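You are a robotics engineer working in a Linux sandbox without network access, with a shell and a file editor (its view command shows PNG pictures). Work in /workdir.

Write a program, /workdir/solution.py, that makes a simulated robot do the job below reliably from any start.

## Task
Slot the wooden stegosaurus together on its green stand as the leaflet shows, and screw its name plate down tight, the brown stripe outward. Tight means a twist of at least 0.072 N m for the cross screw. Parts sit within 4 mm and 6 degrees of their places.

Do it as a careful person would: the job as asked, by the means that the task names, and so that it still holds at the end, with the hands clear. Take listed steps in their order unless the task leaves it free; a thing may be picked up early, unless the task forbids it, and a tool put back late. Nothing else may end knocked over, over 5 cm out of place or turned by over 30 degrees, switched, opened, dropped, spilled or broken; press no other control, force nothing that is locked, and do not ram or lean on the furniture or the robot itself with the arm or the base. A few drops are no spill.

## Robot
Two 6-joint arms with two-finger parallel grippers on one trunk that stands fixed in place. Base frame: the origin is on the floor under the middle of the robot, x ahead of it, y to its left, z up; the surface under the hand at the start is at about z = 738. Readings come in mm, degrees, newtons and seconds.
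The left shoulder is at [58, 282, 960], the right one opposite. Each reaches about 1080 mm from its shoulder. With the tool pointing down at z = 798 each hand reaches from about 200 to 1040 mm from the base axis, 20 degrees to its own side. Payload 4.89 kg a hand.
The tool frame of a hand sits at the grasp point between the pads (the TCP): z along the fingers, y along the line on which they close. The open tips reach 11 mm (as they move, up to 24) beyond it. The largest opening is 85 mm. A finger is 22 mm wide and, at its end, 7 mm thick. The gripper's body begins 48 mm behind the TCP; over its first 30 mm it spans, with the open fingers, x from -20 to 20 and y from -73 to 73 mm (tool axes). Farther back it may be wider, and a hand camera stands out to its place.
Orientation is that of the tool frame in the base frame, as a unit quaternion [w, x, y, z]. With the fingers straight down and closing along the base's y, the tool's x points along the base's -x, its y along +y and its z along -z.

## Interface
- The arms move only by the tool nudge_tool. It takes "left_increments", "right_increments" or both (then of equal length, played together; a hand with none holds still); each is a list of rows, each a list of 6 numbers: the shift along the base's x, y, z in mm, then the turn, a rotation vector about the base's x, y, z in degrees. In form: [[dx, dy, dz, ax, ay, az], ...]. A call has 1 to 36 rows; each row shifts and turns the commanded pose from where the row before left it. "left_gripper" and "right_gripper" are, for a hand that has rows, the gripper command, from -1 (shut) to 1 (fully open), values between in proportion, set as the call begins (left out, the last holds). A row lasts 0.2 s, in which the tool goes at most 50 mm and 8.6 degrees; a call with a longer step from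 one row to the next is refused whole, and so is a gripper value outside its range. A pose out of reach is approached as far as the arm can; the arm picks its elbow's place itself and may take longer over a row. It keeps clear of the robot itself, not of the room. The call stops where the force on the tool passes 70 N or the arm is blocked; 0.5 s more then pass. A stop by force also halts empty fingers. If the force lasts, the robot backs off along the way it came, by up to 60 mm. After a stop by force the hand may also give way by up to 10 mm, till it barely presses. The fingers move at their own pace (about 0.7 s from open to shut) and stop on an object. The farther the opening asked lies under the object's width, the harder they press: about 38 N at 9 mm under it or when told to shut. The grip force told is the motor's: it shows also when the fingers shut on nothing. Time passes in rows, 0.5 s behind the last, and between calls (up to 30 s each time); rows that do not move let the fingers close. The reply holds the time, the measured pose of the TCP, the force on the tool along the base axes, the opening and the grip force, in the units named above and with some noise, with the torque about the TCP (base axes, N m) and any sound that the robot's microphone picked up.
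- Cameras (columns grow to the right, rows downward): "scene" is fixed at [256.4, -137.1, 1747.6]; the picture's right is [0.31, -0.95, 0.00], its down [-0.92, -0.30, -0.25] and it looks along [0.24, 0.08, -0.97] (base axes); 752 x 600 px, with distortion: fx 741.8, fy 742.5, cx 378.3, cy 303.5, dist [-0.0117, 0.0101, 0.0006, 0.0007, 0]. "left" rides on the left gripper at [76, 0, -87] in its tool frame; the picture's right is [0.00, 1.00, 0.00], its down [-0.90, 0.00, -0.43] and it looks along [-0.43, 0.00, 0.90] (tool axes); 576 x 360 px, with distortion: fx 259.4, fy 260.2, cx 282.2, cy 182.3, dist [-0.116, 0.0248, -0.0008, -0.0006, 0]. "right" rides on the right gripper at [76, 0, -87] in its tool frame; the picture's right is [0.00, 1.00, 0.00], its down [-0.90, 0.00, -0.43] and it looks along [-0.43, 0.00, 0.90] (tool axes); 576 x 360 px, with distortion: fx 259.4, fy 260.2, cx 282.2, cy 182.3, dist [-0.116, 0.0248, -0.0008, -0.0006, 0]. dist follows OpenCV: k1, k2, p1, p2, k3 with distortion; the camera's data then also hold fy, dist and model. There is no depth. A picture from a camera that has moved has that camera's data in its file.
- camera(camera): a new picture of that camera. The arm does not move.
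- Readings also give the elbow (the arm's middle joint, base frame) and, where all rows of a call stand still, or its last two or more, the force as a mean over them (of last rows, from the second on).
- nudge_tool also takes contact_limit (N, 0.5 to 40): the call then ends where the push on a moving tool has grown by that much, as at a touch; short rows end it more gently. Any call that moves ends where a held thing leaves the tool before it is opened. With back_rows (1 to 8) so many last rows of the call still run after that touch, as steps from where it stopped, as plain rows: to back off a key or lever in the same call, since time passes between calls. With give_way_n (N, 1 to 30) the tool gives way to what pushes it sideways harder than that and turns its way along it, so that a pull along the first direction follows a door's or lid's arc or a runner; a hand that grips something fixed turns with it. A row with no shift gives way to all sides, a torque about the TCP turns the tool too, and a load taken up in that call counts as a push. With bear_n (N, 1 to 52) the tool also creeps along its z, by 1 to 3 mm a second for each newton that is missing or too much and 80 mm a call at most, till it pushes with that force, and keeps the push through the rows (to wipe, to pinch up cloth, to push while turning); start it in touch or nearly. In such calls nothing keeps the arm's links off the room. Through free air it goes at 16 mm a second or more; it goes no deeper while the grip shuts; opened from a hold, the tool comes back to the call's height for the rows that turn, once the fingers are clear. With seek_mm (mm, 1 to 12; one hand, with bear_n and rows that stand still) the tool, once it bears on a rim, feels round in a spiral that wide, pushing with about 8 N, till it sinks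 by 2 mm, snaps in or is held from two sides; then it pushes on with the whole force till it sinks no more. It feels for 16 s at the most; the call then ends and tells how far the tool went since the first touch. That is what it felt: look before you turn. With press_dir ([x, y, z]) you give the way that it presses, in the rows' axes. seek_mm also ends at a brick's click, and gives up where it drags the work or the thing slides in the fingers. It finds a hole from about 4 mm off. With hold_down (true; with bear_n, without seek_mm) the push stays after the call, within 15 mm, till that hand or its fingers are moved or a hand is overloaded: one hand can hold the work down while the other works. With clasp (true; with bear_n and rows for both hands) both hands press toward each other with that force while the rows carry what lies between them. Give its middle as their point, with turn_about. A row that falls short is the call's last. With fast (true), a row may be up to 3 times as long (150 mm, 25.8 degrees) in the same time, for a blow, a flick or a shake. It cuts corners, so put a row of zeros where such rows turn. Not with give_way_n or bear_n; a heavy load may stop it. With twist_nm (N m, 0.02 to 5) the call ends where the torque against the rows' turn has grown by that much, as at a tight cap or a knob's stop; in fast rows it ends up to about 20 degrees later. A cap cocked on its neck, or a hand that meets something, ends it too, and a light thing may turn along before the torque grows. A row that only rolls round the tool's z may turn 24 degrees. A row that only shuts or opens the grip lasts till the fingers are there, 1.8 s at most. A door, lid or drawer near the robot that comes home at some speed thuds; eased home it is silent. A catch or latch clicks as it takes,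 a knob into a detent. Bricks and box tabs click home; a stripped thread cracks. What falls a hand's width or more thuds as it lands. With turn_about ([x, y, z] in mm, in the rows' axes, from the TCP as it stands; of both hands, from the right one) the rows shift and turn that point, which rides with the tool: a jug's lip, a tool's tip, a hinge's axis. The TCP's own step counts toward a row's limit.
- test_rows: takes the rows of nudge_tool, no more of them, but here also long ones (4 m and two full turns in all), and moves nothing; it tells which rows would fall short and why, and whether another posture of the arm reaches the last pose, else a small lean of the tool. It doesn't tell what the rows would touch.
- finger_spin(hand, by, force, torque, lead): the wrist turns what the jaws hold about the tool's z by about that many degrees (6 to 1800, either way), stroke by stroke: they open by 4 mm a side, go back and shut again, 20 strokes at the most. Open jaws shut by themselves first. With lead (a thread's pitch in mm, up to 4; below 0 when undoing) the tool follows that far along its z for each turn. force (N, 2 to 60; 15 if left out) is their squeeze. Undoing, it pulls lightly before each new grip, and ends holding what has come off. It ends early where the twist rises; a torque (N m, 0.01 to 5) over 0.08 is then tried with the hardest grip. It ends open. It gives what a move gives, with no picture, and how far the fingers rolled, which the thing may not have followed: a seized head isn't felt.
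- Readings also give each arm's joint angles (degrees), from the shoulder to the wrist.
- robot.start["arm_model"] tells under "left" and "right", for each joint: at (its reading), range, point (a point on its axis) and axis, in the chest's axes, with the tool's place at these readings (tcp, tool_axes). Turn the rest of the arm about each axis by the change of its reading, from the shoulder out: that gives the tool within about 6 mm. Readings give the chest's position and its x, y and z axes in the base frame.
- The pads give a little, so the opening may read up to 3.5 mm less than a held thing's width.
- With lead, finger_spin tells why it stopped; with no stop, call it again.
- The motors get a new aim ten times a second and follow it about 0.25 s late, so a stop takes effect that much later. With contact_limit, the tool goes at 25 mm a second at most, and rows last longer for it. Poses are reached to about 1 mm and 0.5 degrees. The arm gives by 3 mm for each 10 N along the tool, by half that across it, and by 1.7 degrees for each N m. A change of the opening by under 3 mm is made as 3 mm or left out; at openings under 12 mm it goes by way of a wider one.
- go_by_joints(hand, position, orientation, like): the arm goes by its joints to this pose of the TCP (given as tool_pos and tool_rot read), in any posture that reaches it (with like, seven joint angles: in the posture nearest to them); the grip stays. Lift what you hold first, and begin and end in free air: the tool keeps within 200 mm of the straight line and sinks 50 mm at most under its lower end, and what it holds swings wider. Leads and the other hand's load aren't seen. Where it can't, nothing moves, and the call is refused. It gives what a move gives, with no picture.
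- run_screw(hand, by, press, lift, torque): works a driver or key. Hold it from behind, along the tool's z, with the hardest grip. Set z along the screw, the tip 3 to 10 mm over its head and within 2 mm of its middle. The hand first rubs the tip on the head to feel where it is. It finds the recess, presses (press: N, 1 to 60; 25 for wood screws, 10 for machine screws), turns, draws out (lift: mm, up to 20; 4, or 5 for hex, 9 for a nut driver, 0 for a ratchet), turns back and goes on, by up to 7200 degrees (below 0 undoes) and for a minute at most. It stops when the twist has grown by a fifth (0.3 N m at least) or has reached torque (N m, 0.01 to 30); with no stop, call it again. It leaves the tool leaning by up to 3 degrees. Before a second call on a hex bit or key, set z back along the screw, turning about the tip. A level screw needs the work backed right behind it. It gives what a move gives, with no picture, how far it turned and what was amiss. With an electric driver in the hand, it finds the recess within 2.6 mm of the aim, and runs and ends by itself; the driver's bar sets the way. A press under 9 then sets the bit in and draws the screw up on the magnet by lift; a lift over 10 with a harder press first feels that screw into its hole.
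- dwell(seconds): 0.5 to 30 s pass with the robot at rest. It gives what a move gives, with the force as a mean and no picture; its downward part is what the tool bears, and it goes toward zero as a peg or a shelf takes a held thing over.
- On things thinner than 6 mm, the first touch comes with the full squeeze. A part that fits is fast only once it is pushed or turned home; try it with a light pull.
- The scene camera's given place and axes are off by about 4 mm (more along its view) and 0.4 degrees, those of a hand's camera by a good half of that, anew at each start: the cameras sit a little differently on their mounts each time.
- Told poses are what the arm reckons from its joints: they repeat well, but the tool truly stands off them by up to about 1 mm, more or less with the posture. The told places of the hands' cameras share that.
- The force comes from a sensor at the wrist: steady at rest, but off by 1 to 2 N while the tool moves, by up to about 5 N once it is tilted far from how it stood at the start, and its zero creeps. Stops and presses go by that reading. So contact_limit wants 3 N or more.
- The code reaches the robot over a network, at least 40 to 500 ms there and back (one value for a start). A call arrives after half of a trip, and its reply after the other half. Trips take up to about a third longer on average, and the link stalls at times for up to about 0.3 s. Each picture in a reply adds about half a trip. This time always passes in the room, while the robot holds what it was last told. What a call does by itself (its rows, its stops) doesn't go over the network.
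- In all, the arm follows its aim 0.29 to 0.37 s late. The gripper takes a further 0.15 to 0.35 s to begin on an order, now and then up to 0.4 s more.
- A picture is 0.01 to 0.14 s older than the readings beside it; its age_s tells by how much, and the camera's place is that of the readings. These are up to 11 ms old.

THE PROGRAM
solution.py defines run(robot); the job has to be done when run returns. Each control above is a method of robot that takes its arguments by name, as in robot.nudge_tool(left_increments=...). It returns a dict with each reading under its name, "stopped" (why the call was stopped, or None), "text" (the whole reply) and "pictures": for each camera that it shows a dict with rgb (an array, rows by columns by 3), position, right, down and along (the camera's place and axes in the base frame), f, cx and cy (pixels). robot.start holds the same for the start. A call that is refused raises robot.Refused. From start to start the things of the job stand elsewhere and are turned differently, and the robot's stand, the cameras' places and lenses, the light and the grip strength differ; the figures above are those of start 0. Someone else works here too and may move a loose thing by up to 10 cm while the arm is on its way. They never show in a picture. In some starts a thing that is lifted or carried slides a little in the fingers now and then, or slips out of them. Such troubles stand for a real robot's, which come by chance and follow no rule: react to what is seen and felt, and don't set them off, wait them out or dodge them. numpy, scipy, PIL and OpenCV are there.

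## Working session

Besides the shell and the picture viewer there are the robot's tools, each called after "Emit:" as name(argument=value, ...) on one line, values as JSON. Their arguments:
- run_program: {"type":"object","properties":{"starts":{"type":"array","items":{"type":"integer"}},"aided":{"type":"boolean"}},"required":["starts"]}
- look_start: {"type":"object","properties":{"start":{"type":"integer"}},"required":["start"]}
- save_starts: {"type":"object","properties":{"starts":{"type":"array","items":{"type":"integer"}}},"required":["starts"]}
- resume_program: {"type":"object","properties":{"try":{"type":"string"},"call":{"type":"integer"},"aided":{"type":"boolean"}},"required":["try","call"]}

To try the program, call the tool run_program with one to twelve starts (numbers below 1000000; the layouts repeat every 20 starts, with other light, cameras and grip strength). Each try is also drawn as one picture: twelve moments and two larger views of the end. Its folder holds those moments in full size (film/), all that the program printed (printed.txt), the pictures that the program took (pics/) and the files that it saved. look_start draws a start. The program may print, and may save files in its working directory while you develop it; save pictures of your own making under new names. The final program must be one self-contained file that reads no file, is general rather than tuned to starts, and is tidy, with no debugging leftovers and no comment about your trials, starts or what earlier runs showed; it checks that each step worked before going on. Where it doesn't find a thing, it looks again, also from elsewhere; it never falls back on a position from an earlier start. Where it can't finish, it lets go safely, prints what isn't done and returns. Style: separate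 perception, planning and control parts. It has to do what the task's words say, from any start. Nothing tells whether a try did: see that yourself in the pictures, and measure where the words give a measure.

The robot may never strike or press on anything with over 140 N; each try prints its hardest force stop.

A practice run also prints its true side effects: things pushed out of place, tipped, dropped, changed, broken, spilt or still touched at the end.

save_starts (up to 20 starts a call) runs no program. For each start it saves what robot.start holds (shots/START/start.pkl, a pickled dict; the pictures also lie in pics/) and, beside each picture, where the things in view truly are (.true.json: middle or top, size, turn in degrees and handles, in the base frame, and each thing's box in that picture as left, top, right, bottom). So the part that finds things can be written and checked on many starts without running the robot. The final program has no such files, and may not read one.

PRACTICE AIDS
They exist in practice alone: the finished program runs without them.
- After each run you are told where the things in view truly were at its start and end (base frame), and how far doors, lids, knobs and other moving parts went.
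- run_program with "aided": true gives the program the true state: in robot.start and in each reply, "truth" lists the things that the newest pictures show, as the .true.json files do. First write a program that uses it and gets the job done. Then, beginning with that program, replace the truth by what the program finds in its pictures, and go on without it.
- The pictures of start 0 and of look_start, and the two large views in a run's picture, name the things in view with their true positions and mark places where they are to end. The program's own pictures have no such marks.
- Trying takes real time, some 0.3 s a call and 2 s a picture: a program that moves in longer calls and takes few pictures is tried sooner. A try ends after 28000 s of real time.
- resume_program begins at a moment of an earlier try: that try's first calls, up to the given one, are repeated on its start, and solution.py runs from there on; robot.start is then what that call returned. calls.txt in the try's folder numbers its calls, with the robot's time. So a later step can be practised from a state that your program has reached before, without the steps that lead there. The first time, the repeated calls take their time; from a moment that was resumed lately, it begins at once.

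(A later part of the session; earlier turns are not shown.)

```bash
cd /workdir/w && cat src/50_control.py src/55_lookout.py src/60_job.py
```

```text
# ======================================================================================
# Control: moving the arms
# ======================================================================================

class Trouble(Exception):
    """A step didn't work out."""


class Arm(Hand):
    """A hand that can be moved."""

    def __init__(self, side, robot):
        super().__init__(side, robot.start)
        self.robot = robot

    def call(self, control, **arguments):
        try:
            reply = getattr(self.robot, control)(**arguments)
        except self.robot.Refused as refusal:
            raise Trouble(f"{control} was refused: {refusal}") from refusal
        self.read(reply)
        return reply

    def play(self, rows, opening=None, **options):
        """Plays rows of increments, and tells why they were stopped, or None."""
        if opening is not None:
            options[f"{self.side}_gripper"] = float(np.clip(2 * opening / FULL_OPENING - 1, -1, 1))
        rows = np.array(rows, float).tolist()
        for first in range(0, len(rows), 36):
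            stopped = self.call("nudge_tool", **{f"{self.side}_increments": rows[first:first + 36]}, **options)["stopped"]
            if stopped:
                return stopped
        return None

    def follow(self, corners, step=42.0, **options):
        """Goes through these poses on straight lines, and tells why it was stopped, or None."""
        poses = [self.pose]
        for corner in corners:
            if len(poses) == 1 or max(gap(poses[-1], corner)) > 0.01:
                poses += self.chain.way(poses[-1], corner, step, 8.0)
        rows = [np.r_[b[:3, 3] - a[:3, 3], rotation_between(a, b)] for a, b in zip(poses, poses[1:])]
        return self.play(rows + [np.zeros(6)] * (len(rows) > 1), **options)

    def move(self, *corners, **options):
        """Goes through free air."""
        stopped = self.follow(corners, **options)
        distance, angle = gap(self.pose, corners[-1])
        if stopped or distance > 8 or angle > 4:
            raise Trouble(f"the {self.side} arm didn't get there ({stopped or 'it fell short'})")

    def set_fingers(self, opening):
        if abs(opening - self.width) > 1.5:
            self.play([np.zeros(6)], opening)

    def feel(self, goal, step=5.0, limit=4.0):
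        """Goes gently toward the goal, and tells whether a touch ended that."""
        return bool(self.follow([goal], step, contact_limit=limit))

    def settle(self, goal, way=-UP):
        """Comes to the goal along this way, in stages that each make up for the miss of the one before."""
        left = (goal[:3, 3] - self.pose[:3, 3]) @ way
        for distance in (0.6 * left, 0.3 * min(left, 10), 0):
            if self.feel(shift(*(-distance * way)) @ goal, 5.0 if distance > 3 else 2.0):
                return True
        return False

    def grasp(self, part, grip):
        """Shuts the fingers, which square the part between them, and tells whether they hold it."""
        self.set_fingers(0)
        note("grasp", part.name, self.width, grip.width, self.force) #DEV
        if not max(grip.width - 4, 1.5) < self.width < grip.width + 4:
            return False
        miss = inverse(part.pose @ grip.tool) @ self.pose
        self.hold = inverse(grip.tool @ shift(miss[0, 3], 0, miss[2, 3]) @ turn(y=rotation_between(np.eye(4), miss)[1]))
        self.load, part.pose, part.base = part, self.pose @ self.hold, None
        return True

    def let_go(self):
        self.load = self.hold = self.bound = None
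        self.set_fingers(self.width + 13)


class Rig:
    """Both arms in their world."""

    def __init__(self, robot):
        self.robot = robot
        self.arms = [Arm("left", robot), Arm("right", robot)]
        self.world = World(self.arms)

    def picture(self, arm):
        data = self.robot.camera(camera=arm.side)["pictures"][arm.side]
        return Picture(data, arm.correction, arm.screens(self.world.other(arm)))

    def free_arms(self):
        return [arm for arm in self.arms if not arm.load]

    def make_room(self, arm, place):
        """Parks the other arm if it is near a place where this one has to work."""
        other = self.world.other(arm)
        if other.outward * (other.pose[1, 3] - place[1]) < 330:
            self.park(other)

    def park(self, arm):
        """Takes the arm out of the other one's way."""
        goal = self.world.parking(arm)
        if gap(arm.pose, goal)[0] > 20:
            route = Room(self.world, arm).route(goal)
            if not route:
                raise Trouble(f"the {arm.side} arm has no way out")
            arm.move(*route)

    def travel(self, arm, goal, **options):
        """Takes the arm to a pose by a free way; the other arm makes room if it has to."""
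        route = Room(self.world, arm).route(goal)
        if not route:
            self.park(self.world.other(arm))
            route = Room(self.world, arm).route(goal)
        if not route:
            raise Trouble(f"the {arm.side} arm has no free way")
        arm.move(*route, **options)

    def look(self, arm, points, stations, **options):
        """A list with a picture of the points from one of the stations; empty where none can be had."""
        goal = Room(self.world, arm).viewpoint(np.atleast_2d(points), stations, **options)
        if goal is None:
            return []
        with contextlib.suppress(Trouble):
            self.travel(arm, goal)
        return [self.picture(arm)] if np.all(np.less(gap(arm.pose, goal), (60, 15))) else []


class Lookout:
    """Takes the cameras about, and keeps the world up to date with what they see."""

    STOCK = ("leaflet", "backbone", "backbone rest", "orange rib", "yellow rib", "red rib", "blue rib", "tail spikes",
             *RACKS, "tall legs", "short legs", "screwdriver", "fittings stand", "name plate", "head")
    OVERVIEW = [(180, 80, 440), (180, 70, 450), (180, 55, 450)]

    def __init__(self, rig):
        self.rig, self.world = rig, rig.world
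        self.screw_places = []

    def survey(self):
        """Calibrates both cameras on the stand and finds the things around it."""
        pictures = []
        for arm in self.rig.arms:
            arm.move(raised(arm.pose, max(0.0, self.world.table + 340 - arm.pose[2, 3])), opening=FULL_OPENING)
        for arm in self.rig.arms:
            self.rig.park(self.world.other(arm))
            pictures += self._calibrate(arm) + self._sweep(arm)
        chart = Chart(pictures, self.middle, 480)
        for name in self.STOCK:
            body = find(name, chart, self.world)
            if body:
                self.world.enter(body)
        for body in self.world.besides():
            self.world.enter(body)
        self.world.fence_off()
        self.screw_places = self._glints(pictures, self.middle, 430, 3)

    def _glints(self, pictures, middle, span, views):
        places = glints(pictures, middle, min(span, 430), self.world.besides(), 8, views)
        local = [apply(inverse(self.world.bench), place) for place in places]
        return [place for place, (x, y, _) in zip(places, local) if abs(x) < 330 and abs(y) < 430]

    @property
    def middle(self):
        return np.r_[self.world.bodies["stand"].middle[:2], self.world.table + 3.3]

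    def _stand_places(self, arm):
        level = self.world.table + STAND_HEIGHT
        if "stand" in self.world.bodies:
            yield self.world.bodies["stand"].pose[:3, 3]
        yield from green_patches([Picture(data) for data in self.rig.robot.start["pictures"].values()], level)[:3]
        for y in (0, 300, -300):
            yield from green_patches(self.rig.look(arm, [650, y, level], self.OVERVIEW), level)[:2]

    def _calibrate(self, arm):
        for place in self._stand_places(arm):
            _TAG[0] = "cal" #DEV
            pictures = self.rig.look(arm, place, self.OVERVIEW)
            stand = pictures and find_stand(pictures[0], place, self.world.table)
            if not stand:
                continue
            for yaw, elevation in ((-160, 88), (-90, 65), (0, 65), (45, 88), (90, 65)):
                stations = [(arm.outward * yaw + 180, elevation, 250), (180, 80, 250), (180, 65, 250)]
                pictures += self.rig.look(arm, stand.pose[:3, 3], stations, yaws=[arm.outward * yaw], subject=self.world.bodies.get("stand"))
            if calibrate(stand, pictures, 6) is None:
                continue
            stand.pose[2, 3] = self._touch(arm, stand.pose[:3, 3])
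            correction = calibrate(stand, pictures, 0)
            if correction is not None:
                arm.correction = correction
                self.world.table = self.world.enter(stand).pose[2, 3] - STAND_HEIGHT
                return pictures
        raise Trouble("the stand wasn't found")

    def _touch(self, arm, place):
        """The height at which the shut fingers meet a top at about this place."""
        contact = pointing_down(place + finger_reach(0) * UP, arm.outward * 90)
        self.rig.travel(arm, raised(contact, 120), opening=0)
        arm.move(raised(contact, 25))
        touched = arm.feel(raised(contact, 5)) or arm.feel(raised(contact, -6), 1.0)
        height = arm.pose[2, 3] - finger_reach(0)
        note("touch", height, place[2], touched, arm.force) #DEV
        arm.move(raised(contact, 120))
        arm.set_fingers(FULL_OPENING)
        return height if touched and abs(height - place[2]) < 5 else place[2]

    def _sweep(self, arm, swing=0):
        """Pictures of the arm's half of the table."""
        _TAG[0] = "sweep" #DEV
        ahead = bearing(self.world.bodies["stand"].pose[:3, 0]) % 180 - 90
        yaw, pictures = ahead + arm.outward * swing, []
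        for forward, sideways, elevation in ((-100, 90, 80), (-70, 290, 70), (110, 290, 65), (140, 90, 65)):
            place = self.middle + forward * heading(ahead) + arm.outward * sideways * heading(ahead + 90)
            stations = [(yaw + 180, elevation, 300), (yaw + 180, 88, 300), (180, 60, 330)]
            pictures += self.rig.look(arm, place + 30 * UP, stations, yaws=[yaw, yaw + 30, yaw - 30], share=0)
        return pictures

    def close_ups(self, points, distance, subject=None):
        """Pictures of the points from several sides, by the nearer hand if it gets there."""
        _TAG[0] = "close" #DEV
        points = np.atleast_2d(points)
        for arm in sorted(self.rig.free_arms(), key=lambda arm: -arm.outward * points[0, 1]):
            self.rig.make_room(arm, points[0])
            pictures = []
            for azimuth in (180, 60, -60):
                stations = [(azimuth + swing, elevation, distance * scale) for scale in (1, 1.4)
                            for elevation in (65, 80, 50) for swing in (0, 35, -35)]
                pictures += self.rig.look(arm, points, stations, subject=subject)
            if pictures:
                return pictures
        return []

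    def _searches(self, place):
        """Ever wider sets of pictures, each with the middle and the span of what it covers."""
        if place is not None:
            place = np.r_[place[:2], self.middle[2]]
            yield self.close_ups(place + 60 * UP, 230), place, 220
        for swing in (0, -70, 70):
            pictures = []
            for arm in self.rig.free_arms():
                self.rig.park(self.world.other(arm))
                pictures += self.rig.look(arm, self.middle + 130 * UP, [(180 + swing, 80, 300)], share=0) + self._sweep(arm, swing)
            yield pictures, self.middle, 480

    def locate(self, name):
        """The body of that name, which is searched for unless its place is known."""
        return self.world.bodies.get(name) or self.search(name)

    def search(self, name):
        """Finds a thing anew: round its last known place first, then all over the table."""
        known = self.world.bodies.get(name)
        searches = self._searches(known.middle if known else None)
        body = self._search_screw(name, searches) if shape_of(name) is SHAPES["screw"] else self._search_part(name, searches)
        if not body:
            raise Trouble(f"the {name} wasn't found")
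        return self.world.enter(body)

    def _search_part(self, name, searches):
        for pictures, middle, span in searches:
            body = pictures and find(name, Chart(pictures, middle, span), self.world, fallen=name in SEATS)
            if body:
                return body
        return None

    def _search_screw(self, name, searches):
        known = self.world.bodies.pop(name, None)
        fresh = (place for pictures, middle, span in searches if pictures
                 for place in self._glints(pictures, middle, span, 2)[:4])
        noted = (self.screw_places.pop(0) for _ in range(len(self.screw_places) * (not known)))
        for place in itertools.chain(noted, fresh):
            screw = find_screw(name, place, self.close_ups(place + circle(16, sides=6) @ np.eye(3)[:2], 150), self.world.besides())
            note_truth("cross") #DEV
            if screw:
                return screw
        return None


# ======================================================================================
# Control: handling the parts
# ======================================================================================

class Handler:
    """Takes things, passes them from hand to hand and puts them in their seats."""

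    def __init__(self, rig, lookout):
        self.rig, self.world, self.lookout = rig, rig.world, lookout

    def fetch(self, part, goals, rise):
        """Gets the part into a hand that can take it to one of the goals, and gives that last stage."""
        carry = Carry(self.world, part, goals, rise)
        plan = carry.direct() or carry.passed_on()
        if not plan:
            raise Trouble(f"no hand can take the {part.name} there")
        note("plan", part.name, *[x for s in plan for x in (s.hand.side, s.grip.tool, s.grip.cost)]) #DEV
        if plan[0].hand.load is not part:
            self.take(plan[0].hand, part, plan[0].grip)
        if len(plan) > 1:
            self.hand_over(*plan)
        return plan[-1]

    def take(self, arm, part, grip):
        _TAG[0] = "take " + part.name #DEV
        self.rig.make_room(arm, part.middle)
        arm.set_fingers(grip.opening)
        self.rig.travel(arm, raised(part.pose @ grip.tool, Carry.LIFT))
        before = part.pose #DEV
        score = refit(part, [self.rig.picture(arm)], self.world)
        note("hover", part.name, score, part.pose, inverse(before) @ part.pose); note_truth(part.name) #DEV
        if score < LIKELY:
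            raise Missing(part.name)
        tool = part.pose @ grip.tool
        if grip.low:
            advance = finger_reach(grip.width) - finger_reach(grip.opening)
            early = arm.settle(raised(tool, 3))
            arm.feel(raised(tool, -advance - 4), 1.0, 3.0)
            note("low", early, arm.pose[2, 3] - tool[2, 3], advance) #DEV
            arm.follow([raised(arm.pose, advance + 0.9)])
        else:
            early = arm.settle(tool)
        if early or not arm.grasp(part, grip):
            raise Missing(part.name)
        arm.move(raised(arm.pose, 16), step=4.0)
        arm.move(raised(arm.pose, Carry.LIFT - 16), step=10.0)

    def hand_over(self, first, second):
        giver, taker, part = first.hand, second.hand, first.hand.load
        _TAG[0] = "pass " + part.name #DEV
        self.rig.travel(giver, first.pose @ inverse(giver.hold))
        taker.set_fingers(second.grip.opening)
        self.rig.travel(taker, part.pose @ second.grip.tool @ shift(z=-Carry.STAND_OFF))
        seen = Body(part.name, part.shape, part.pose)
        score = fit_load(giver, [self.rig.picture(giver)], [self.rig.picture(taker)], self.world)
        tool = part.pose @ second.grip.tool
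        note("pass", score, inverse(seen.pose) @ part.pose) #DEV
        if taker.settle(tool, tool[:3, 2]) or not taker.grasp(part, second.grip):
            raise Trouble(f"the {part.name} didn't pass to the {taker.side} hand")
        giver.let_go()
        giver.move(giver.pose @ shift(z=-Carry.STAND_OFF), step=10.0)
        self.rig.picture(giver); self.rig.picture(taker); note_truth(part.name) #DEV
        self.rig.park(giver)

    def watch(self, arm, points):
        """Sets the other hand's camera on these points, looking along the line on which this hand closes."""
        closing, size = bearing(arm.pose[:3, 1]), norm(np.ptp(points, axis=0))
        stations = [(closing + side + swing, elevation, max(170.0, 0.85 * size) * scale)
                    for swings, scale in (((0, 20, -20), 1), ((0, 20, -20), 1.35), ((40, -40, 60, -60), 1.2))
                    for elevation in (28, 42) for swing in swings for side in (0, 180)]
        return self.rig.look(self.world.other(arm), points, stations, subject=arm.load)

    def put(self, arm, seat, goal):
        """Takes what the arm holds to this one of the seat's goals, and lets go of it there."""
        part, base, other = arm.load, self.world.bodies[seat.base], self.world.other(arm)
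        place = inverse(base.pose) @ goal
        _TAG[0] = "put " + part.name #DEV

        def tool(height):
            return raised(base.pose @ place, height) @ inverse(arm.hold)

        self.rig.travel(arm, tool(seat.rise))
        arm.bound = tool(0)
        points = apply(raised(goal, seat.depth + 6), part.shape.cloud[::max(1, len(part.shape.cloud) // 40)])
        watching = self.watch(arm, points)
        group, loose = self.world.group(base), [self.world.bodies[name] for name in seat.mates]
        for height in (seat.rise, seat.depth + 7):
            if height < seat.rise:
                arm.move(tool(seat.rise - 2))
                arm.settle(tool(height))
                watching = watching and [self.rig.picture(other)]
            before = base.pose #DEV
            scores = sight_in(arm, [self.rig.picture(arm)], watching, group, self.world, loose)
            note("  base", inverse(before) @ base.pose, np.array(scores)) #DEV
        note_truth(part.name, "dinosaur stand") #DEV
        self.insert(arm, tool, seat.depth)
        note_truth() #DEV
        arm.let_go()
        arm.move(raised(arm.pose, Carry.LIFT), step=10.0)
        part.base = group[0]
        pictures = [self.rig.picture(arm)] + (watching and [self.rig.picture(other)])
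        score = refit(part, pictures, self.world)
        note("seated", part.name, score, inverse(base.pose @ place) @ part.pose); note_truth(part.name, "dinosaur stand") #DEV

    def insert(self, arm, tool, depth):
        def state(what): note("  ", what, inverse(tool(0) @ arm.hold) @ arm.pose @ arm.hold, arm.force, arm.torque) #DEV
        touched = arm.settle(tool(depth + 2))
        state("over %s" % touched) #DEV
        touched = arm.feel(tool(-3), 1.0)
        state("down %s" % touched) #DEV
        if arm.pose[2, 3] > tool(depth - 3)[2, 3] and depth:
            arm.play(np.zeros((5, 6)), bear_n=6, seek_mm=2.5, press_dir=[0, 0, -1])
            state("seek") #DEV
        if depth:
            arm.feel(raised(arm.pose, -depth - 5), 1.0, 15)
            state("press") #DEV


class Missing(Trouble):
    """A thing isn't where it was taken to be."""

    def __init__(self, name):
        super().__init__(f"the {name} isn't where it was")
        self.name = name
```

```bash
cd /workdir/w && cat dev.py build.sh o.sh v.py x_ins.py x_build.py lib.py; ls /workdir /workdir/*/ | head -80
```

```text
# ---- development wrapper ----
import pickle, time, traceback
_LOG = []; _OUT = [None]; _LAST = {}; _TAG = ['']
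np.set_printoptions(precision=2, suppress=True, linewidth=170)
def pp(T): return '[%.2f %.2f %.2f | %.2f %.2f %.2f]' % (*T[:3, 3], *Rotation.from_matrix(T[:3, :3]).as_euler('xyz', degrees=True))
def note(*a):
    print('%6.1f c%d p%d' % (_LAST.get('t', 0), _Spy.n, len(_LOG)), *[pp(x) if isinstance(x, np.ndarray) and x.shape == (4, 4) else '%.2f' % x if isinstance(x, float) else x for x in a], file=_OUT[0], flush=True)
_TRUE = {'short legs': 'short leg', 'tall legs': 'tall leg', 'tail spikes': 'tail spike', 'screw 1': 'cross', 'screw 2': 'cross', 'backbone': 'dinosaur backbone'}
def note_truth(*names):
    T = [t for l in _LOG[-2:][::-1] if l['n'] >= _Spy.n - 1 for t in l['truth'] or [] if 'centre' in t]
    S = [t for t in T if t['name'] == 'dinosaur stand']; out = {}
    for t in T:
        if any(_TRUE.get(n, n) in t['name'] for n in names):
            rel = ' rel%s' % apply(inverse(shift(*S[0]['centre']) @ turn(z=S[0]['yaw']) @ shift(z=8)), t['centre']).round() if S and t['name'] != 'dinosaur stand' else ''
            out['%s %s y%d t%d%s' % (t['name'][-9:], np.int32(t['centre']), t['yaw'], t['tilt'], rel)] = 1
    if out: note('   TRUTH', '; '.join(out))
class _Spy:
    n = 0; world = None
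    def __init__(s, r): s.r = r; s.start = r.start; s.Refused = r.Refused; _LAST.update({k: v for k, v in r.start.items() if k not in ('pictures', 'truth', 'arm_model')})
    def __getattr__(s, name):
        def f(**k):
            d = getattr(s.r, name)(**k); _Spy.n += 1
            if name == 'camera':
                w = _Spy.world; pic = dict(d['pictures'][k['camera']])
                pic['rgb'] = cv2.imencode('.png', np.asarray(pic['rgb'], np.uint8))[1]
                _LOG.append(dict(tag=_TAG[0], h=k['camera'], pic=pic, st=dict(_LAST), truth=d.get('truth'), n=_Spy.n,
                                 corr={h.side: h.correction.copy() for h in w.hands} if w else None, table=w.table if w else None,
                                 bodies={n: b.pose.copy() for n, b in w.bodies.items()} if w else None,
                                 loads={h.side: (h.load.name, h.hold.copy()) for h in w.hands if h.load}, bench=w.bench, bases={n: b.base and b.base.name for n, b in w.bodies.items()}))
            elif 't' in d:
                _LAST.update({k: v for k, v in d.items() if k not in ('pictures', 'truth', 'text')})
                ex = [l[:200] for l in d['text'].split('\n') if not l.startswith(('t:', 'left_', 'right_', 'chest')) and 'joints allow' not in l and 'as was asked' not in l]
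                if ex: note('   >', name, {a: b for a, b in k.items() if 'incr' not in a}, ex)
            return d
        return f
def restore(robot, run, i):
    l = pickle.load(open('/workdir/runs/%s/log.pkl' % run, 'rb'))[i]
    st = pickle.load(open('/workdir/runs/%s/start.pkl' % run, 'rb')); now = robot.start; robot.start = st
    rig = Rig(robot); w = rig.world; w.table = l['table']
    for n, T in l['bodies'].items(): w.bodies[n] = Body(n, shape_of(n), T)
    for n, b in l['bases'].items(): w.bodies[n].base = w.bodies.get(b)
    w.fence_off(); now = robot.dwell(seconds=0.5)
    for a in rig.arms:
        a.correction = l['corr'][a.side]
        if a.side in l['loads']: a.load, a.hold = w.bodies[l['loads'][a.side][0]], l['loads'][a.side][1]
        a.read(now)
    return rig
_run = run
_World = World
class World(_World):
    def __init__(s, *a): super().__init__(*a); _Spy.world = s
def run(robot):
    _OUT[0] = open('out.txt', 'w'); t = time.process_time()
    pickle.dump(dict(robot.start), open('start.pkl', 'wb'))
    try: _run(_Spy(robot))
    except Exception:
        note(traceback.format_exc()); print(traceback.format_exc()[-200:])
    finally:
        note('cpu', time.process_time() - t); pickle.dump(_LOG, open('log.pkl', 'wb'))
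#!/bin/bash
# build.sh final | build.sh dev [extra.py]   (lines ending in "#DEV" exist only in dev builds)
cd /workdir/w
if [ "$1" = final ]; then cat src/*.py | grep -v '#DEV$' > ../solution.py; else cat src/*.py $2 dev.py > ../solution.py; fi
python -c "import ast;ast.parse(open('/workdir/solution.py').read())"; wc -l ../solution.py
#!/bin/bash
# o.sh START [pattern]: newest out.txt of that start, without the survey
f=$(ls -d /workdir/runs/*_start$1 | tail -1); echo $f; grep -v -E ' p([0-9]|1[0-9]|20) (find|stand|calib|touch)' $f/out.txt | grep -E "${2:-.}" | sed 's/  */ /g; s/\[ /[/g' | cut -c1-${3:-200}
"""v.py START idx,idx,... [k] [n] : pictures of the newest run of a start with the logged bodies drawn"""
from lib import *
import sys
r=sys.argv[1] if '_' in sys.argv[1] else sorted(glob.glob('/workdir/runs/*_start'+sys.argv[1]))[-1].split('/')[-1]
L=log(r);k=float(sys.argv[3]) if len(sys.argv)>3 else 1;ims=[]
for i in eval('['+sys.argv[2]+']'):
    l=L[i];p=mkpic(l);im=cv2.resize(np.clip(p.rgb,0,255).astype(np.uint8),None,fx=k,fy=k,interpolation=cv2.INTER_CUBIC if k>1 else cv2.INTER_AREA)
    B=[Body(n,shape_of(n),T) for n,T in l['bodies'].items()]
    if len(sys.argv)<6:
      for t in traces_of(B,[p],B,1):
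        for x,y in np.round((t.pixels+.5)*k-.5).astype(int): im[y,x]=(255,0,255)
    cv2.putText(im,'%d %s %s'%(i,l['h'][0],l['tag']),(4,16),0,.55,(255,255,0),2);ims.append(im)
save('a',grid(ims,int(sys.argv[4]) if len(sys.argv)>4 else 3))


def about(point, x=0, y=0):
    return shift(*point) @ turn(x, y) @ shift(*-np.array(point, float))

def trial(H, arm, seat, place, kind, err):
    w = H.world; base = w.bodies['stand']; other = w.other(arm)
    def tool(local=np.eye(4)): return base.pose @ place @ shift(z=seat.depth) @ local @ inverse(arm.hold)
    def rel(): return inverse(base.pose @ place) @ arm.pose @ arm.hold
    arm.move(raised(arm.pose, 22 - rel()[2, 3]), step=4); arm.settle(tool(shift(z=7)))
    b0, h0 = base.pose, arm.hold
    sight_in(arm, [H.rig.picture(arm)], [H.rig.picture(other)], [base], w)
    note('   after last: stand', inverse(b0) @ base.pose, 'hold', inverse(h0) @ arm.hold)
    E = shift(err[0], err[1]) @ turn(z=err[2]); z = []
    if kind == 'corner':
        C = (2.5, 27, 0); tilt = lambda s: about(C, -2 * s, 9 * s)
        arm.move(tool(E @ shift(-1.5, -1.5, 5) @ tilt(1))); arm.settle(tool(E @ shift(-1.5, -1.5, 1) @ tilt(1)))
        arm.feel(tool(E @ shift(-1.5, -1.5, -3) @ tilt(1)), 0.7, 3); h = rel()[2, 3]; z.append(h)
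        L = [shift(-1.5, -1.5) @ tilt(1)] + [shift(-1.5, y) @ tilt(1) for y in np.linspace(-1, 1, 4)] + [shift(x, 1) @ tilt(1) for x in np.linspace(-1, 1.2, 5)] + [shift(1.2 * s, s) @ tilt(s) for s in np.linspace(1, 0, 10)]
        P = [tool(E @ l) for l in L]
        rows = [np.r_[b[:3, 3] - a[:3, 3], rotation_between(a, b)] for a, b in zip(P, P[1:])]
        arm.play(rows + [np.zeros(6)] * 2, bear_n=2.5, press_dir=[0, 0, -1]); z.append(rel()[2, 3])
    else:
        arm.settle(tool(E @ shift(z=1.5))); arm.feel(tool(E @ shift(z=-4)), 0.7, 3); z.append(rel()[2, 3])
        if z[-1] > 7:
            k = np.arange(37); r = np.minimum(k / 24, 1) * 1.5
            P = [tool(E @ shift(r[i] * np.cos(i * 1.05), r[i] * np.sin(i * 1.05)) @ turn(z=0.5 * np.sin(i * .45))) for i in k]
            rows = [np.r_[b[:3, 3] - a[:3, 3], rotation_between(a, b)] for a, b in zip(P, P[1:])]
            arm.play(rows, bear_n=2, press_dir=[0, 0, -1]); z.append(rel()[2, 3])
    arm.feel(raised(arm.pose, -13), 1, 3)
    note('TRIAL', kind, err, np.array(z), rel(), arm.force, arm.torque)

def run(robot):
    rig = Rig(robot); w = rig.world; look = Lookout(rig); H = Handler(rig, look)
    look.survey(); rg = np.random.default_rng(1)
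    name = 'short legs'; part = look.locate(name); seat = SEATS[name]
    stage = H.fetch(part, seat.goals(w), seat.rise); place = inverse(w.bodies['stand'].pose) @ stage.pose
    def insert(arm, tool, depth):
        for i in range(16):
            trial(H, arm, seat, place, ('corner', 'spiral')[i % 2], rg.uniform(-1, 1, 3) * (0.7, 0.7, 0.4) * (i > 1))
    H.insert = insert
    H.put(stage.hand, seat, stage.pose)


def run(robot):
    rig = Rig(robot); w = rig.world; look = Lookout(rig); H = Handler(rig, look)
    look.survey()
    for name in list(SEATS)[4:]:
        part = look.locate(name); seat = SEATS[name]
        stage = H.fetch(part, seat.goals(w), seat.rise)
        H.put(stage.hand, seat, stage.pose)
    for a in rig.arms: rig.park(a)
import glob as _g
from u import *
for _f in sorted(_g.glob('/workdir/w/src/*.py')): exec(compile(open(_f).read(),_f,'exec'))
np.set_printoptions(precision=2,suppress=True,linewidth=170)
def mkpic(l,corr=None):
    sc=[];corr=corr or l.get('corr')
    for h in('left','right'):
        T=tool(l,h);B=hand_blocks(float(np.clip(round(l['st'][h+'_width']),0,85)))
        if h==l['h']:B=B[:-3]
        sc+=[(b.moved(T),(.4 if i<2 else 2) if h==l['h'] else (.8 if i<2 else 2.5)) for i,b in enumerate(B)]
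    p=Picture(l['pic'],corr[l['h']] if corr else np.eye(4),sc);p.h=l['h'];return p
NAMES={'dinosaur stand':'stand','short leg frame':'short legs','tall leg frame':'tall legs','tail spike piece':'tail spikes','dinosaur backbone':'backbone','dinosaur head':'head','stubby screwdriver':'screwdriver','stegosaurus leaflet':'leaflet','cross screw':'screw'}
def true_bodies(L):
    B={}
    for l in L:
        for t in l['truth'] or []:
            n=NAMES.get(t['name'],t['name']);y=t['yaw']
            if n=='slotted stand': n='long rack' if t['size'][1]>150 else 'short rack';y+=90
            if n not in SHAPES: continue
            s=SHAPES[n];T=shift(*t['centre'])@turn(z=y)@shift(*-s.middle)
            if n=='screwdriver': T=shift(*-4*heading(y)-UP)@T@turn(z=15)
            if n=='screw':
                T=shift(*t['centre'])@turn(z=y);n='screw 1' if 'screw 1' not in B or gap(B['screw 1'].pose,T)[0]<5 else 'screw 2'
            B[n]=Body(n,s,T)
    return B
def note(*a): pass
S14=['014_start%d'%s for s in(21,23,24,28,29,31,33,35,37,38)]
def overlay(p,bodies,others=(),k=3,pad=12,maxw=760):
    tr=traces_of(bodies,[p],{*bodies,*others},3)
    if not tr: return np.zeros((10,10,3),np.uint8)
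    px=np.vstack([t.pixels for t in tr]);lo=np.maximum(px.min(0)-pad,0).astype(int);hi=np.minimum(px.max(0)+pad,p.size).astype(int)
    k=min(k,maxw/max(hi-lo))
    im=cv2.resize(np.clip(p.rgb,0,255).astype(np.uint8)[lo[1]:hi[1],lo[0]:hi[0]],None,fx=k,fy=k,interpolation=cv2.INTER_CUBIC)
    for t in tr:
        o,m=t.nearest(1.)
        for q,oo,mm in zip(t.pixels,o,m):
            c=(0,255,0) if abs(oo)<.5 and mm>.25 else (255,255,0) if abs(oo)<1 and mm>.25 else (255,0,255)
            x,y=np.round((q-lo+.5)*k-.5).astype(int); im[max(y,0):y+2,max(x,0):x+2]=c
    return im
def pp(T): return '[%.2f %.2f %.2f | %.2f %.2f %.2f]'%(*T[:3,3],*Rotation.from_matrix(T[:3,:3]).as_euler('xyz',degrees=True))
/workdir:
pics
runs
shots
solution.py
start0
w

/workdir/pics/:

/workdir/runs/:
002_start3
003_start6
004_start6
005_start6
006_start6
007_start6
008_start6
009_start6
010_start6
011_start6
012_start6
013_start8
013_start9
014_start21
014_start23
014_start24
014_start28
014_start29
014_start31
014_start33
014_start35
014_start37
014_start38
015_start20
015_start21
015_start22
015_start25
015_start26
015_start27
015_start30
015_start32
016_start22
016_start26
017_start21
018_start6

/workdir/shots/:
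0
1
10
11
12
13
14
15
16
17
18
19
2
3
4
5
6
7
8
9

/workdir/start0/:
pics

/workdir/w/:
a.png
all.txt
b.png
base.py
build.sh
c14.pkl
```

```bash
cd /workdir/w && ./o.sh 6 | head -50; cat u.py; python v.py 018_start6 "22,23,24,25" 1.6 2 x
```

```text
/workdir/runs/018_start6
 103.3 c56 p20 plan short legs right [0.00 0.00 86.42 | 180.00 0.00 90.00] 0.00
 126.6 c59 p21 hover short legs 0.78 [509.51 -322.68 744.36 | -0.01 -0.21 5.91] [-0.04 0.47 -0.03 | -0.01 -0.21 0.20]
 126.6 c59 p21 TRUTH leg frame [509 -323 787] y6 t0 rel[254. 52. 30.]
 135.8 c63 p21 grasp short legs 4.90 5.00 [0. 0.3 0.2]
 148.0 c69 p23 sighted short legs [0.42 0.04 0.02 | 0.12 -0.08 -0.09] [0.76] [0.86 0.69 0.74 0.71]
 148.0 c69 p23 base [0.31 0.05 -0.60 | 0.01 0.12 -0.02] [0.78 0.74]
 154.1 c75 p25 sighted short legs [-0.32 -0.02 -0.03 | 0.02 0.00 -0.20] [0.75] [0.88 0.69 0.74 0.71]
 154.1 c75 p25 base [0.15 -0.12 0.31 | 0.05 0.07 0.08] [0.78 0.74]
 154.1 c75 p25 TRUTH aur stand [439 -73 749] y-86 t0; leg frame [451 -8 805] y94 t0 rel[-64. 17. 48.]
 160.6 c81 p27 sighted short legs [0.02 0.03 -0.31 | -0.11 -0.11 -0.06] [0.73] [0.85 0.65 0.78 0.67]
 160.6 c81 p27 after last: stand [-0.26 0.06 0.22 | 0.01 0.02 -0.06] hold [0.16 -0.11 0.31 | -0.11 -0.11 0.06]
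 175.4 c88 p27 TRIAL corner [0. 0. -0.] [10.5 10.01] [0.52 0.55 10.01 | 0.10 0.13 0.16] [0. 0. 0.3] [-0.02 -0.02 -0.02]
 180.5 c94 p29 sighted short legs [0.02 -0.13 -0.42 | 0.02 0.13 -0.23] [0.69] [0.87 0.66 0.77 0.71]
 180.5 c94 p29 after last: stand [-0.37 -1.65 0.33 | 0.06 0.01 0.64] hold [-0.15 0.18 0.42 | 0.13 0.02 0.23]
 196.8 c100 p29 TRIAL spiral [0. -0. -0.] [10.19 9.98] [0.68 0.24 9.98 | -0.29 0.07 -0.36] [0.3 -0.3 0.2] [0.03 -0.03 -0.01]
 202.6 c106 p31 sighted short legs [0.04 0.07 0.33 | 0.12 -0.08 0.09] [0.77] [0.92 0.67 0.75 0.68]
 202.6 c106 p31 after last: stand [-0.39 -0.92 -0.34 | -0.01 -0.01 0.24] hold [-0.07 -0.05 -0.33 | -0.08 0.12 -0.09]
 217.6 c113 p31 TRIAL corner [0.46 -0.13 0.04] [10.53 10.02] [0.50 0.81 10.02 | -0.05 -0.19 0.11] [-0.1 0.1 -0.2] [0.01 0. -0.02]
 222.8 c119 p33 sighted short legs [-0.04 0.20 -0.28 | -0.26 -0.02 0.24] [0.65] [0.91 0.69 0.77 0.7 ]
 222.8 c119 p33 after last: stand [-1.18 -1.83 0.25 | -0.05 -0.02 0.69] hold [0.51 -0.07 0.28 | -0.02 -0.26 -0.24]
 238.8 c125 p33 TRIAL spiral [-0.66 0.35 0.03] [9.99 9.79] [1.51 0.62 9.79 | -0.00 -0.25 -0.37] [-0.3 -0.4 0.4] [0.05 -0.05 -0.01]
 244.7 c131 p35 sighted short legs [-0.13 0.03 0.20 | 0.01 -0.15 -0.06] [0.8] [0.87 0.73 0.77 0.77]
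 244.7 c131 p35 after last: stand [0.38 -1.60 -0.21 | -0.00 0.01 0.43] hold [0.02 -0.32 -0.20 | -0.15 0.01 0.06]
 260.1 c138 p35 TRIAL corner [-0.24 0.4 -0.16] [10.25 9.69] [-0.22 1.09 9.69 | 0.08 -0.13 0.06] [0.2 0.4 0.3] [-0.03 -0.01 -0.01]
 266.1 c144 p37 sighted short legs [0.11 -0.18 -0.27 | 0.06 -0.15 -0.27] [0.66] [0.87 0.66 0.75 0.76]
 266.1 c144 p37 after last: stand [-0.22 -1.98 -0.03 | -0.00 -0.00 0.69] hold [-0.25 -0.07 0.27 | -0.15 0.06 0.27]
 282.5 c150 p37 TRIAL spiral [-0.07 -0.51 -0.08] [10.3 9.79] [1.37 -0.74 9.79 | 0.06 0.15 -0.36] [0.8 -0.8 -0.1] [0. -0.01 0. ]
 288.3 c156 p39 sighted short legs [-0.02 -0.00 -0.19 | 0.23 0.79 -0.05] [0.75] [0.89 0.67 0.77 0.77]
 288.3 c156 p39 after last: stand [-0.48 0.17 0.13 | -0.05 -0.03 -0.33] hold [-0.26 0.92 0.21 | 0.80 0.22 0.05]
 303.1 c163 p39 TRIAL corner [-0.42 -0.33 0.2 ] [10.88 10.11] [-0.05 0.31 10.01 | 0.19 -0.31 0.37] [-0.1 0.3 0.1] [-0.03 -0.05 0. ]
 309.3 c169 p41 sighted short legs [0.37 0.06 0.12 | -0.23 -0.19 0.04] [0.71] [0.85 0.66 0.76 0.8 ]
 309.3 c169 p41 after last: stand [-0.14 -1.54 -0.30 | 0.02 0.01 0.48] hold [0.33 0.15 -0.12 | -0.19 -0.23 -0.04]
 326.4 c175 p41 TRIAL spiral [-0.31 -0.02 0.38] [10.17 6.46] [0.59 -0.27 3.06 | -0.17 0.06 0.42] [0. -0.3 -1.4] [-0.03 0.03 0. ]
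 332.7 c181 p43 sighted short legs [0.05 -0.01 -0.64 | -0.29 0.52 0.04] [0.56] [0.75 0.46 0.34 0.45]
 332.7 c181 p43 after last: stand [1.66 -1.57 2.08 | -0.00 0.01 -1.06] hold [0.34 0.67 0.65 | 0.52 -0.30 -0.04]
 348.1 c188 p43 TRIAL corner [0.65 0.31 0.03] [8.32 1.94] [-0.29 0.76 2.24 | 0.39 0.58 0.18] [-0.1 -0.1 -1.7] [-0.03 0.04 -0.02]
 354.0 c194 p45 sighted short legs [0.87 -0.19 0.97 | -0.22 -0.20 -0.19] [0.53] [0.66 0.51 0.36 0.41]
 354.0 c194 p45 after last: stand [3.18 -0.50 1.89 | 0.02 0.09 -1.13] hold [0.06 0.62 -0.98 | -0.20 -0.21 0.20]
 364.2 c199 p45 TRIAL spiral [-0.31 -0.48 0.38] [5.38] [-1.44 -0.94 1.18 | 0.08 0.34 0.48] [-0.5 -0.2 -1.8] [0.02 0. -0.06]
 369.9 c205 p47 sighted short legs [-0.71 0.14 0.85 | -0.16 -0.29 0.17] [0.58] [0.76 0.54 0.44 0.3 ]
 369.9 c205 p47 after last: stand [-3.13 -0.38 0.56 | 0.04 0.11 -0.22] hold [0.31 -1.07 -0.85 | -0.30 -0.16 -0.16]
 385.2 c212 p47 TRIAL corner [0.02 -0.54 0.1 ] [8.55 0.04] [-0.34 0.28 -1.06 | 0.50 0.14 0.19] [0.2 0.5 -2. ] [-0.06 0.05 0. ]
 391.0 c218 p49 sighted short legs [1.04 0.14 -0.98 | 0.29 0.27 0.17] [0.62] [0.77 0.59 0.39 0.39]
 391.0 c218 p49 after last: stand [-0.72 -1.85 1.35 | 0.03 0.04 -0.71] hold [-0.17 1.37 0.98 | 0.27 0.28 -0.18]
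 401.0 c223 p49 TRIAL spiral [0.39 0.16 0.33] [6.98] [-0.13 -0.75 4.98 | -0.15 0.05 0.62] [-0.1 -0.2 -0.3] [0.01 0.01 0. ]
 406.5 c229 p51 sighted short legs [-1.47 -0.09 -0.34 | 0.23 -0.23 -0.08] [0.69] [0.88 0.65 0.75 0.75]
 406.5 c229 p51 after last: stand [-0.05 1.08 -5.76 | -0.05 -0.10 0.40] hold [-0.38 -1.73 0.35 | -0.22 0.23 0.07]
 421.5 c236 p51 TRIAL corner [-0.64 0.04 -0.03] [10.85 10.22] [-0.48 -0.27 10.22 | 0.04 0.16 0.29] [0. 0.1 -0.3] [0.05 -0.02 -0.01]
 426.9 c242 p53 sighted short legs [-0.25 -0.01 0.18 | 0.12 0.21 -0.10] [0.76] [0.88 0.68 0.74 0.77]
import numpy as np, cv2, json, glob, pickle
def load(path):
    path=path.replace('.png','').replace('.json','')
    d=json.load(open(path+'.json')); d['rgb']=cv2.imread(path+'.png')[:,:,::-1].copy()
    for k in('position','right','down','along','dist'): d[k]=np.array(d[k],float)
    return d
def proj(c,P):
    P=np.asarray(P,float)-c['position']; x=P@c['right'];y=P@c['down'];z=P@c['along']; x=x/z;y=y/z
    k1,k2,p1,p2,k3=c['dist']; r=x*x+y*y; g=1+k1*r+k2*r*r+k3*r**3
    return np.stack([c['f']*(x*g+2*p1*x*y+p2*(r+2*x*x))+c['cx'],c['fy']*(y*g+p1*(r+2*y*y)+2*p2*x*y)+c['cy']],-1)
def rect(c,o,u,v,ur,vr,res):
    a=np.arange(ur[0],ur[1],res);b=np.arange(vr[1],vr[0],-res)
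    P=np.array(o,float)+a[None,:,None]*np.array(u,float)+b[:,None,None]*np.array(v,float)
    q=proj(c,P).astype(np.float32)
    return cv2.remap(c['rgb'],q[...,0],q[...,1],cv2.INTER_CUBIC)
def save(n,im): cv2.imwrite('/workdir/w/'+n+'.png',np.clip(im,0,255).astype(np.uint8)[:,:,::-1] if im.ndim==3 else im)
def grid(ims,n):
    h=max(i.shape[0] for i in ims);w=max(i.shape[1] for i in ims)
    ims=[np.pad(i if i.ndim==3 else np.dstack([i]*3),((0,h-i.shape[0]),(0,w-i.shape[1]),(0,0))) for i in ims]
    ims+= [ims[0]*0]*(-len(ims)%n)
    return np.vstack([np.hstack(ims[i:i+n]) for i in range(0,len(ims),n)])
def pics(run,cam='*'): return sorted(glob.glob(f'/workdir/runs/{run}*/pics/*_{cam}.png'))
def rectg(c,o,u,v,ur,vr,res,step=10,gain=1):
    im=np.clip(rect(c,o,u,v,ur,vr,res).astype(float)*gain,0,255).astype(np.uint8); ov=im.copy()
    for a in np.arange(np.ceil(ur[0]/step)*step,ur[1],step):
        x=int(round((a-ur[0])/res)); cv2.line(ov,(x,0),(x,im.shape[0]),(0,255,255),1)
    for b in np.arange(np.ceil(vr[0]/step)*step,vr[1],step):
        y=int(round((vr[1]-b)/res)); cv2.line(ov,(0,y),(im.shape[1],y),(0,255,255),1)
    im=cv2.addWeighted(im,.78,ov,.22,0)
    for a in np.arange(np.ceil(ur[0]/step)*step,ur[1],step):
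        cv2.putText(im,'%d'%a,(int((a-ur[0])/res)-8,10),0,.33,(255,255,0),1)
    for b in np.arange(np.ceil(vr[0]/step)*step,vr[1],step):
        cv2.putText(im,'%d'%b,(0,int((vr[1]-b)/res)+3),0,.33,(255,255,0),1)
    return im
def ax(d): return np.array([np.cos(np.radians(d)),np.sin(np.radians(d)),0])
def log(run): return pickle.load(open(glob.glob(f'/workdir/runs/{run}*/log.pkl')[0],'rb'))
def tool(l,h):
    from scipy.spatial.transform import Rotation as R
    q=l['st'][h+'_tool_rot'];T=np.eye(4);T[:3,:3]=R.from_quat([*q[1:],q[0]]).as_matrix();T[:3,3]=l['st'][h+'_tool_pos'];return T
def log(run):
    L=pickle.load(open(sorted(glob.glob(f'/workdir/runs/{run}/log.pkl')or glob.glob(f'/workdir/runs/{run}*/log.pkl'))[0],'rb'))
    for l in L:
        if np.ndim(l['pic']['rgb'])<3: l['pic']['rgb']=cv2.imdecode(l['pic']['rgb'],1)
    return L
def sheet(L,idx,n=5,k=.66):
    ims=[]
    for i in idx:
        im=cv2.resize(np.array(L[i]['pic']['rgb']),None,fx=k,fy=k,interpolation=cv2.INTER_AREA if k<1 else cv2.INTER_CUBIC);cv2.putText(im,str(i),(4,16),0,.55,(255,255,0),2);ims.append(im)
    save('a',grid(ims,n))
```

View /workdir/w/a.png

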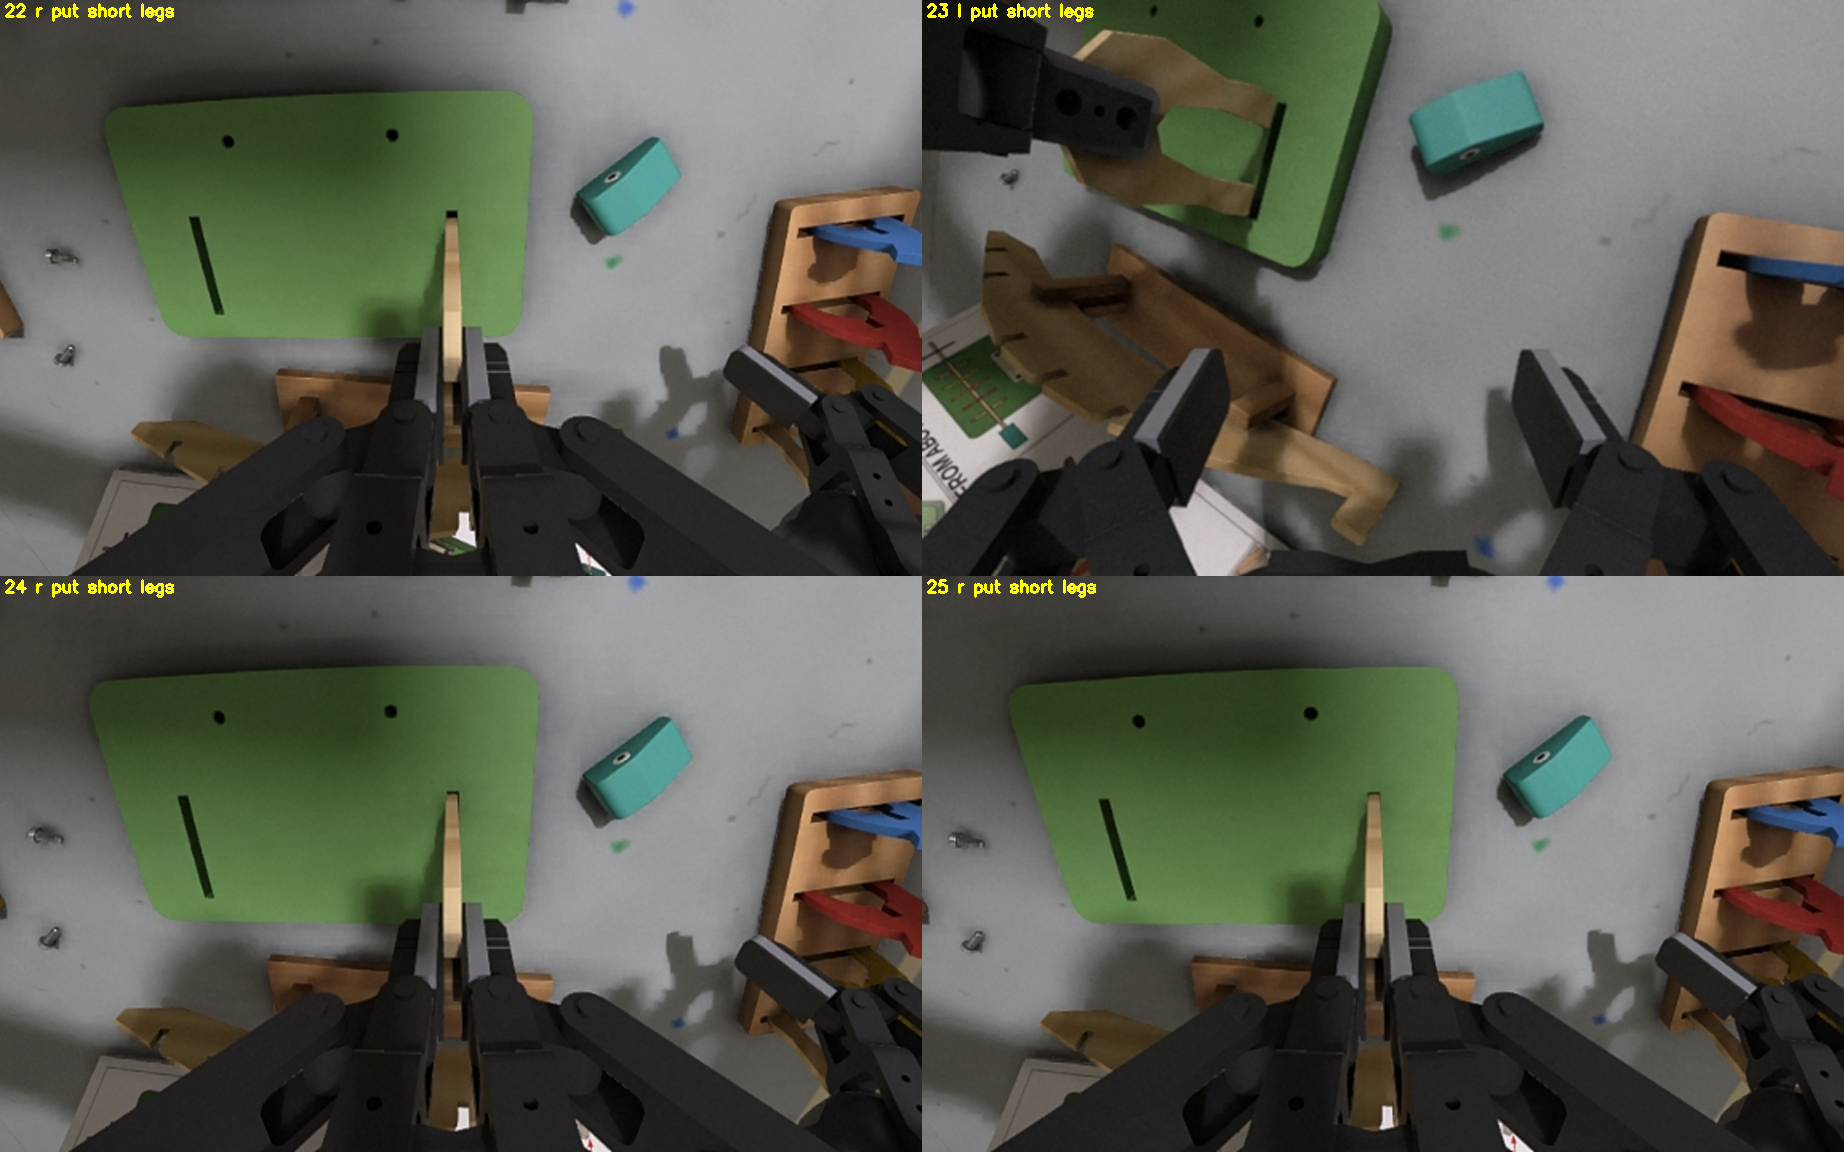

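```bash
cd /workdir/w && python v.py 018_start6 "39,40,41,42,45,46" 1.2 2 x
```

```text
(no output)
```

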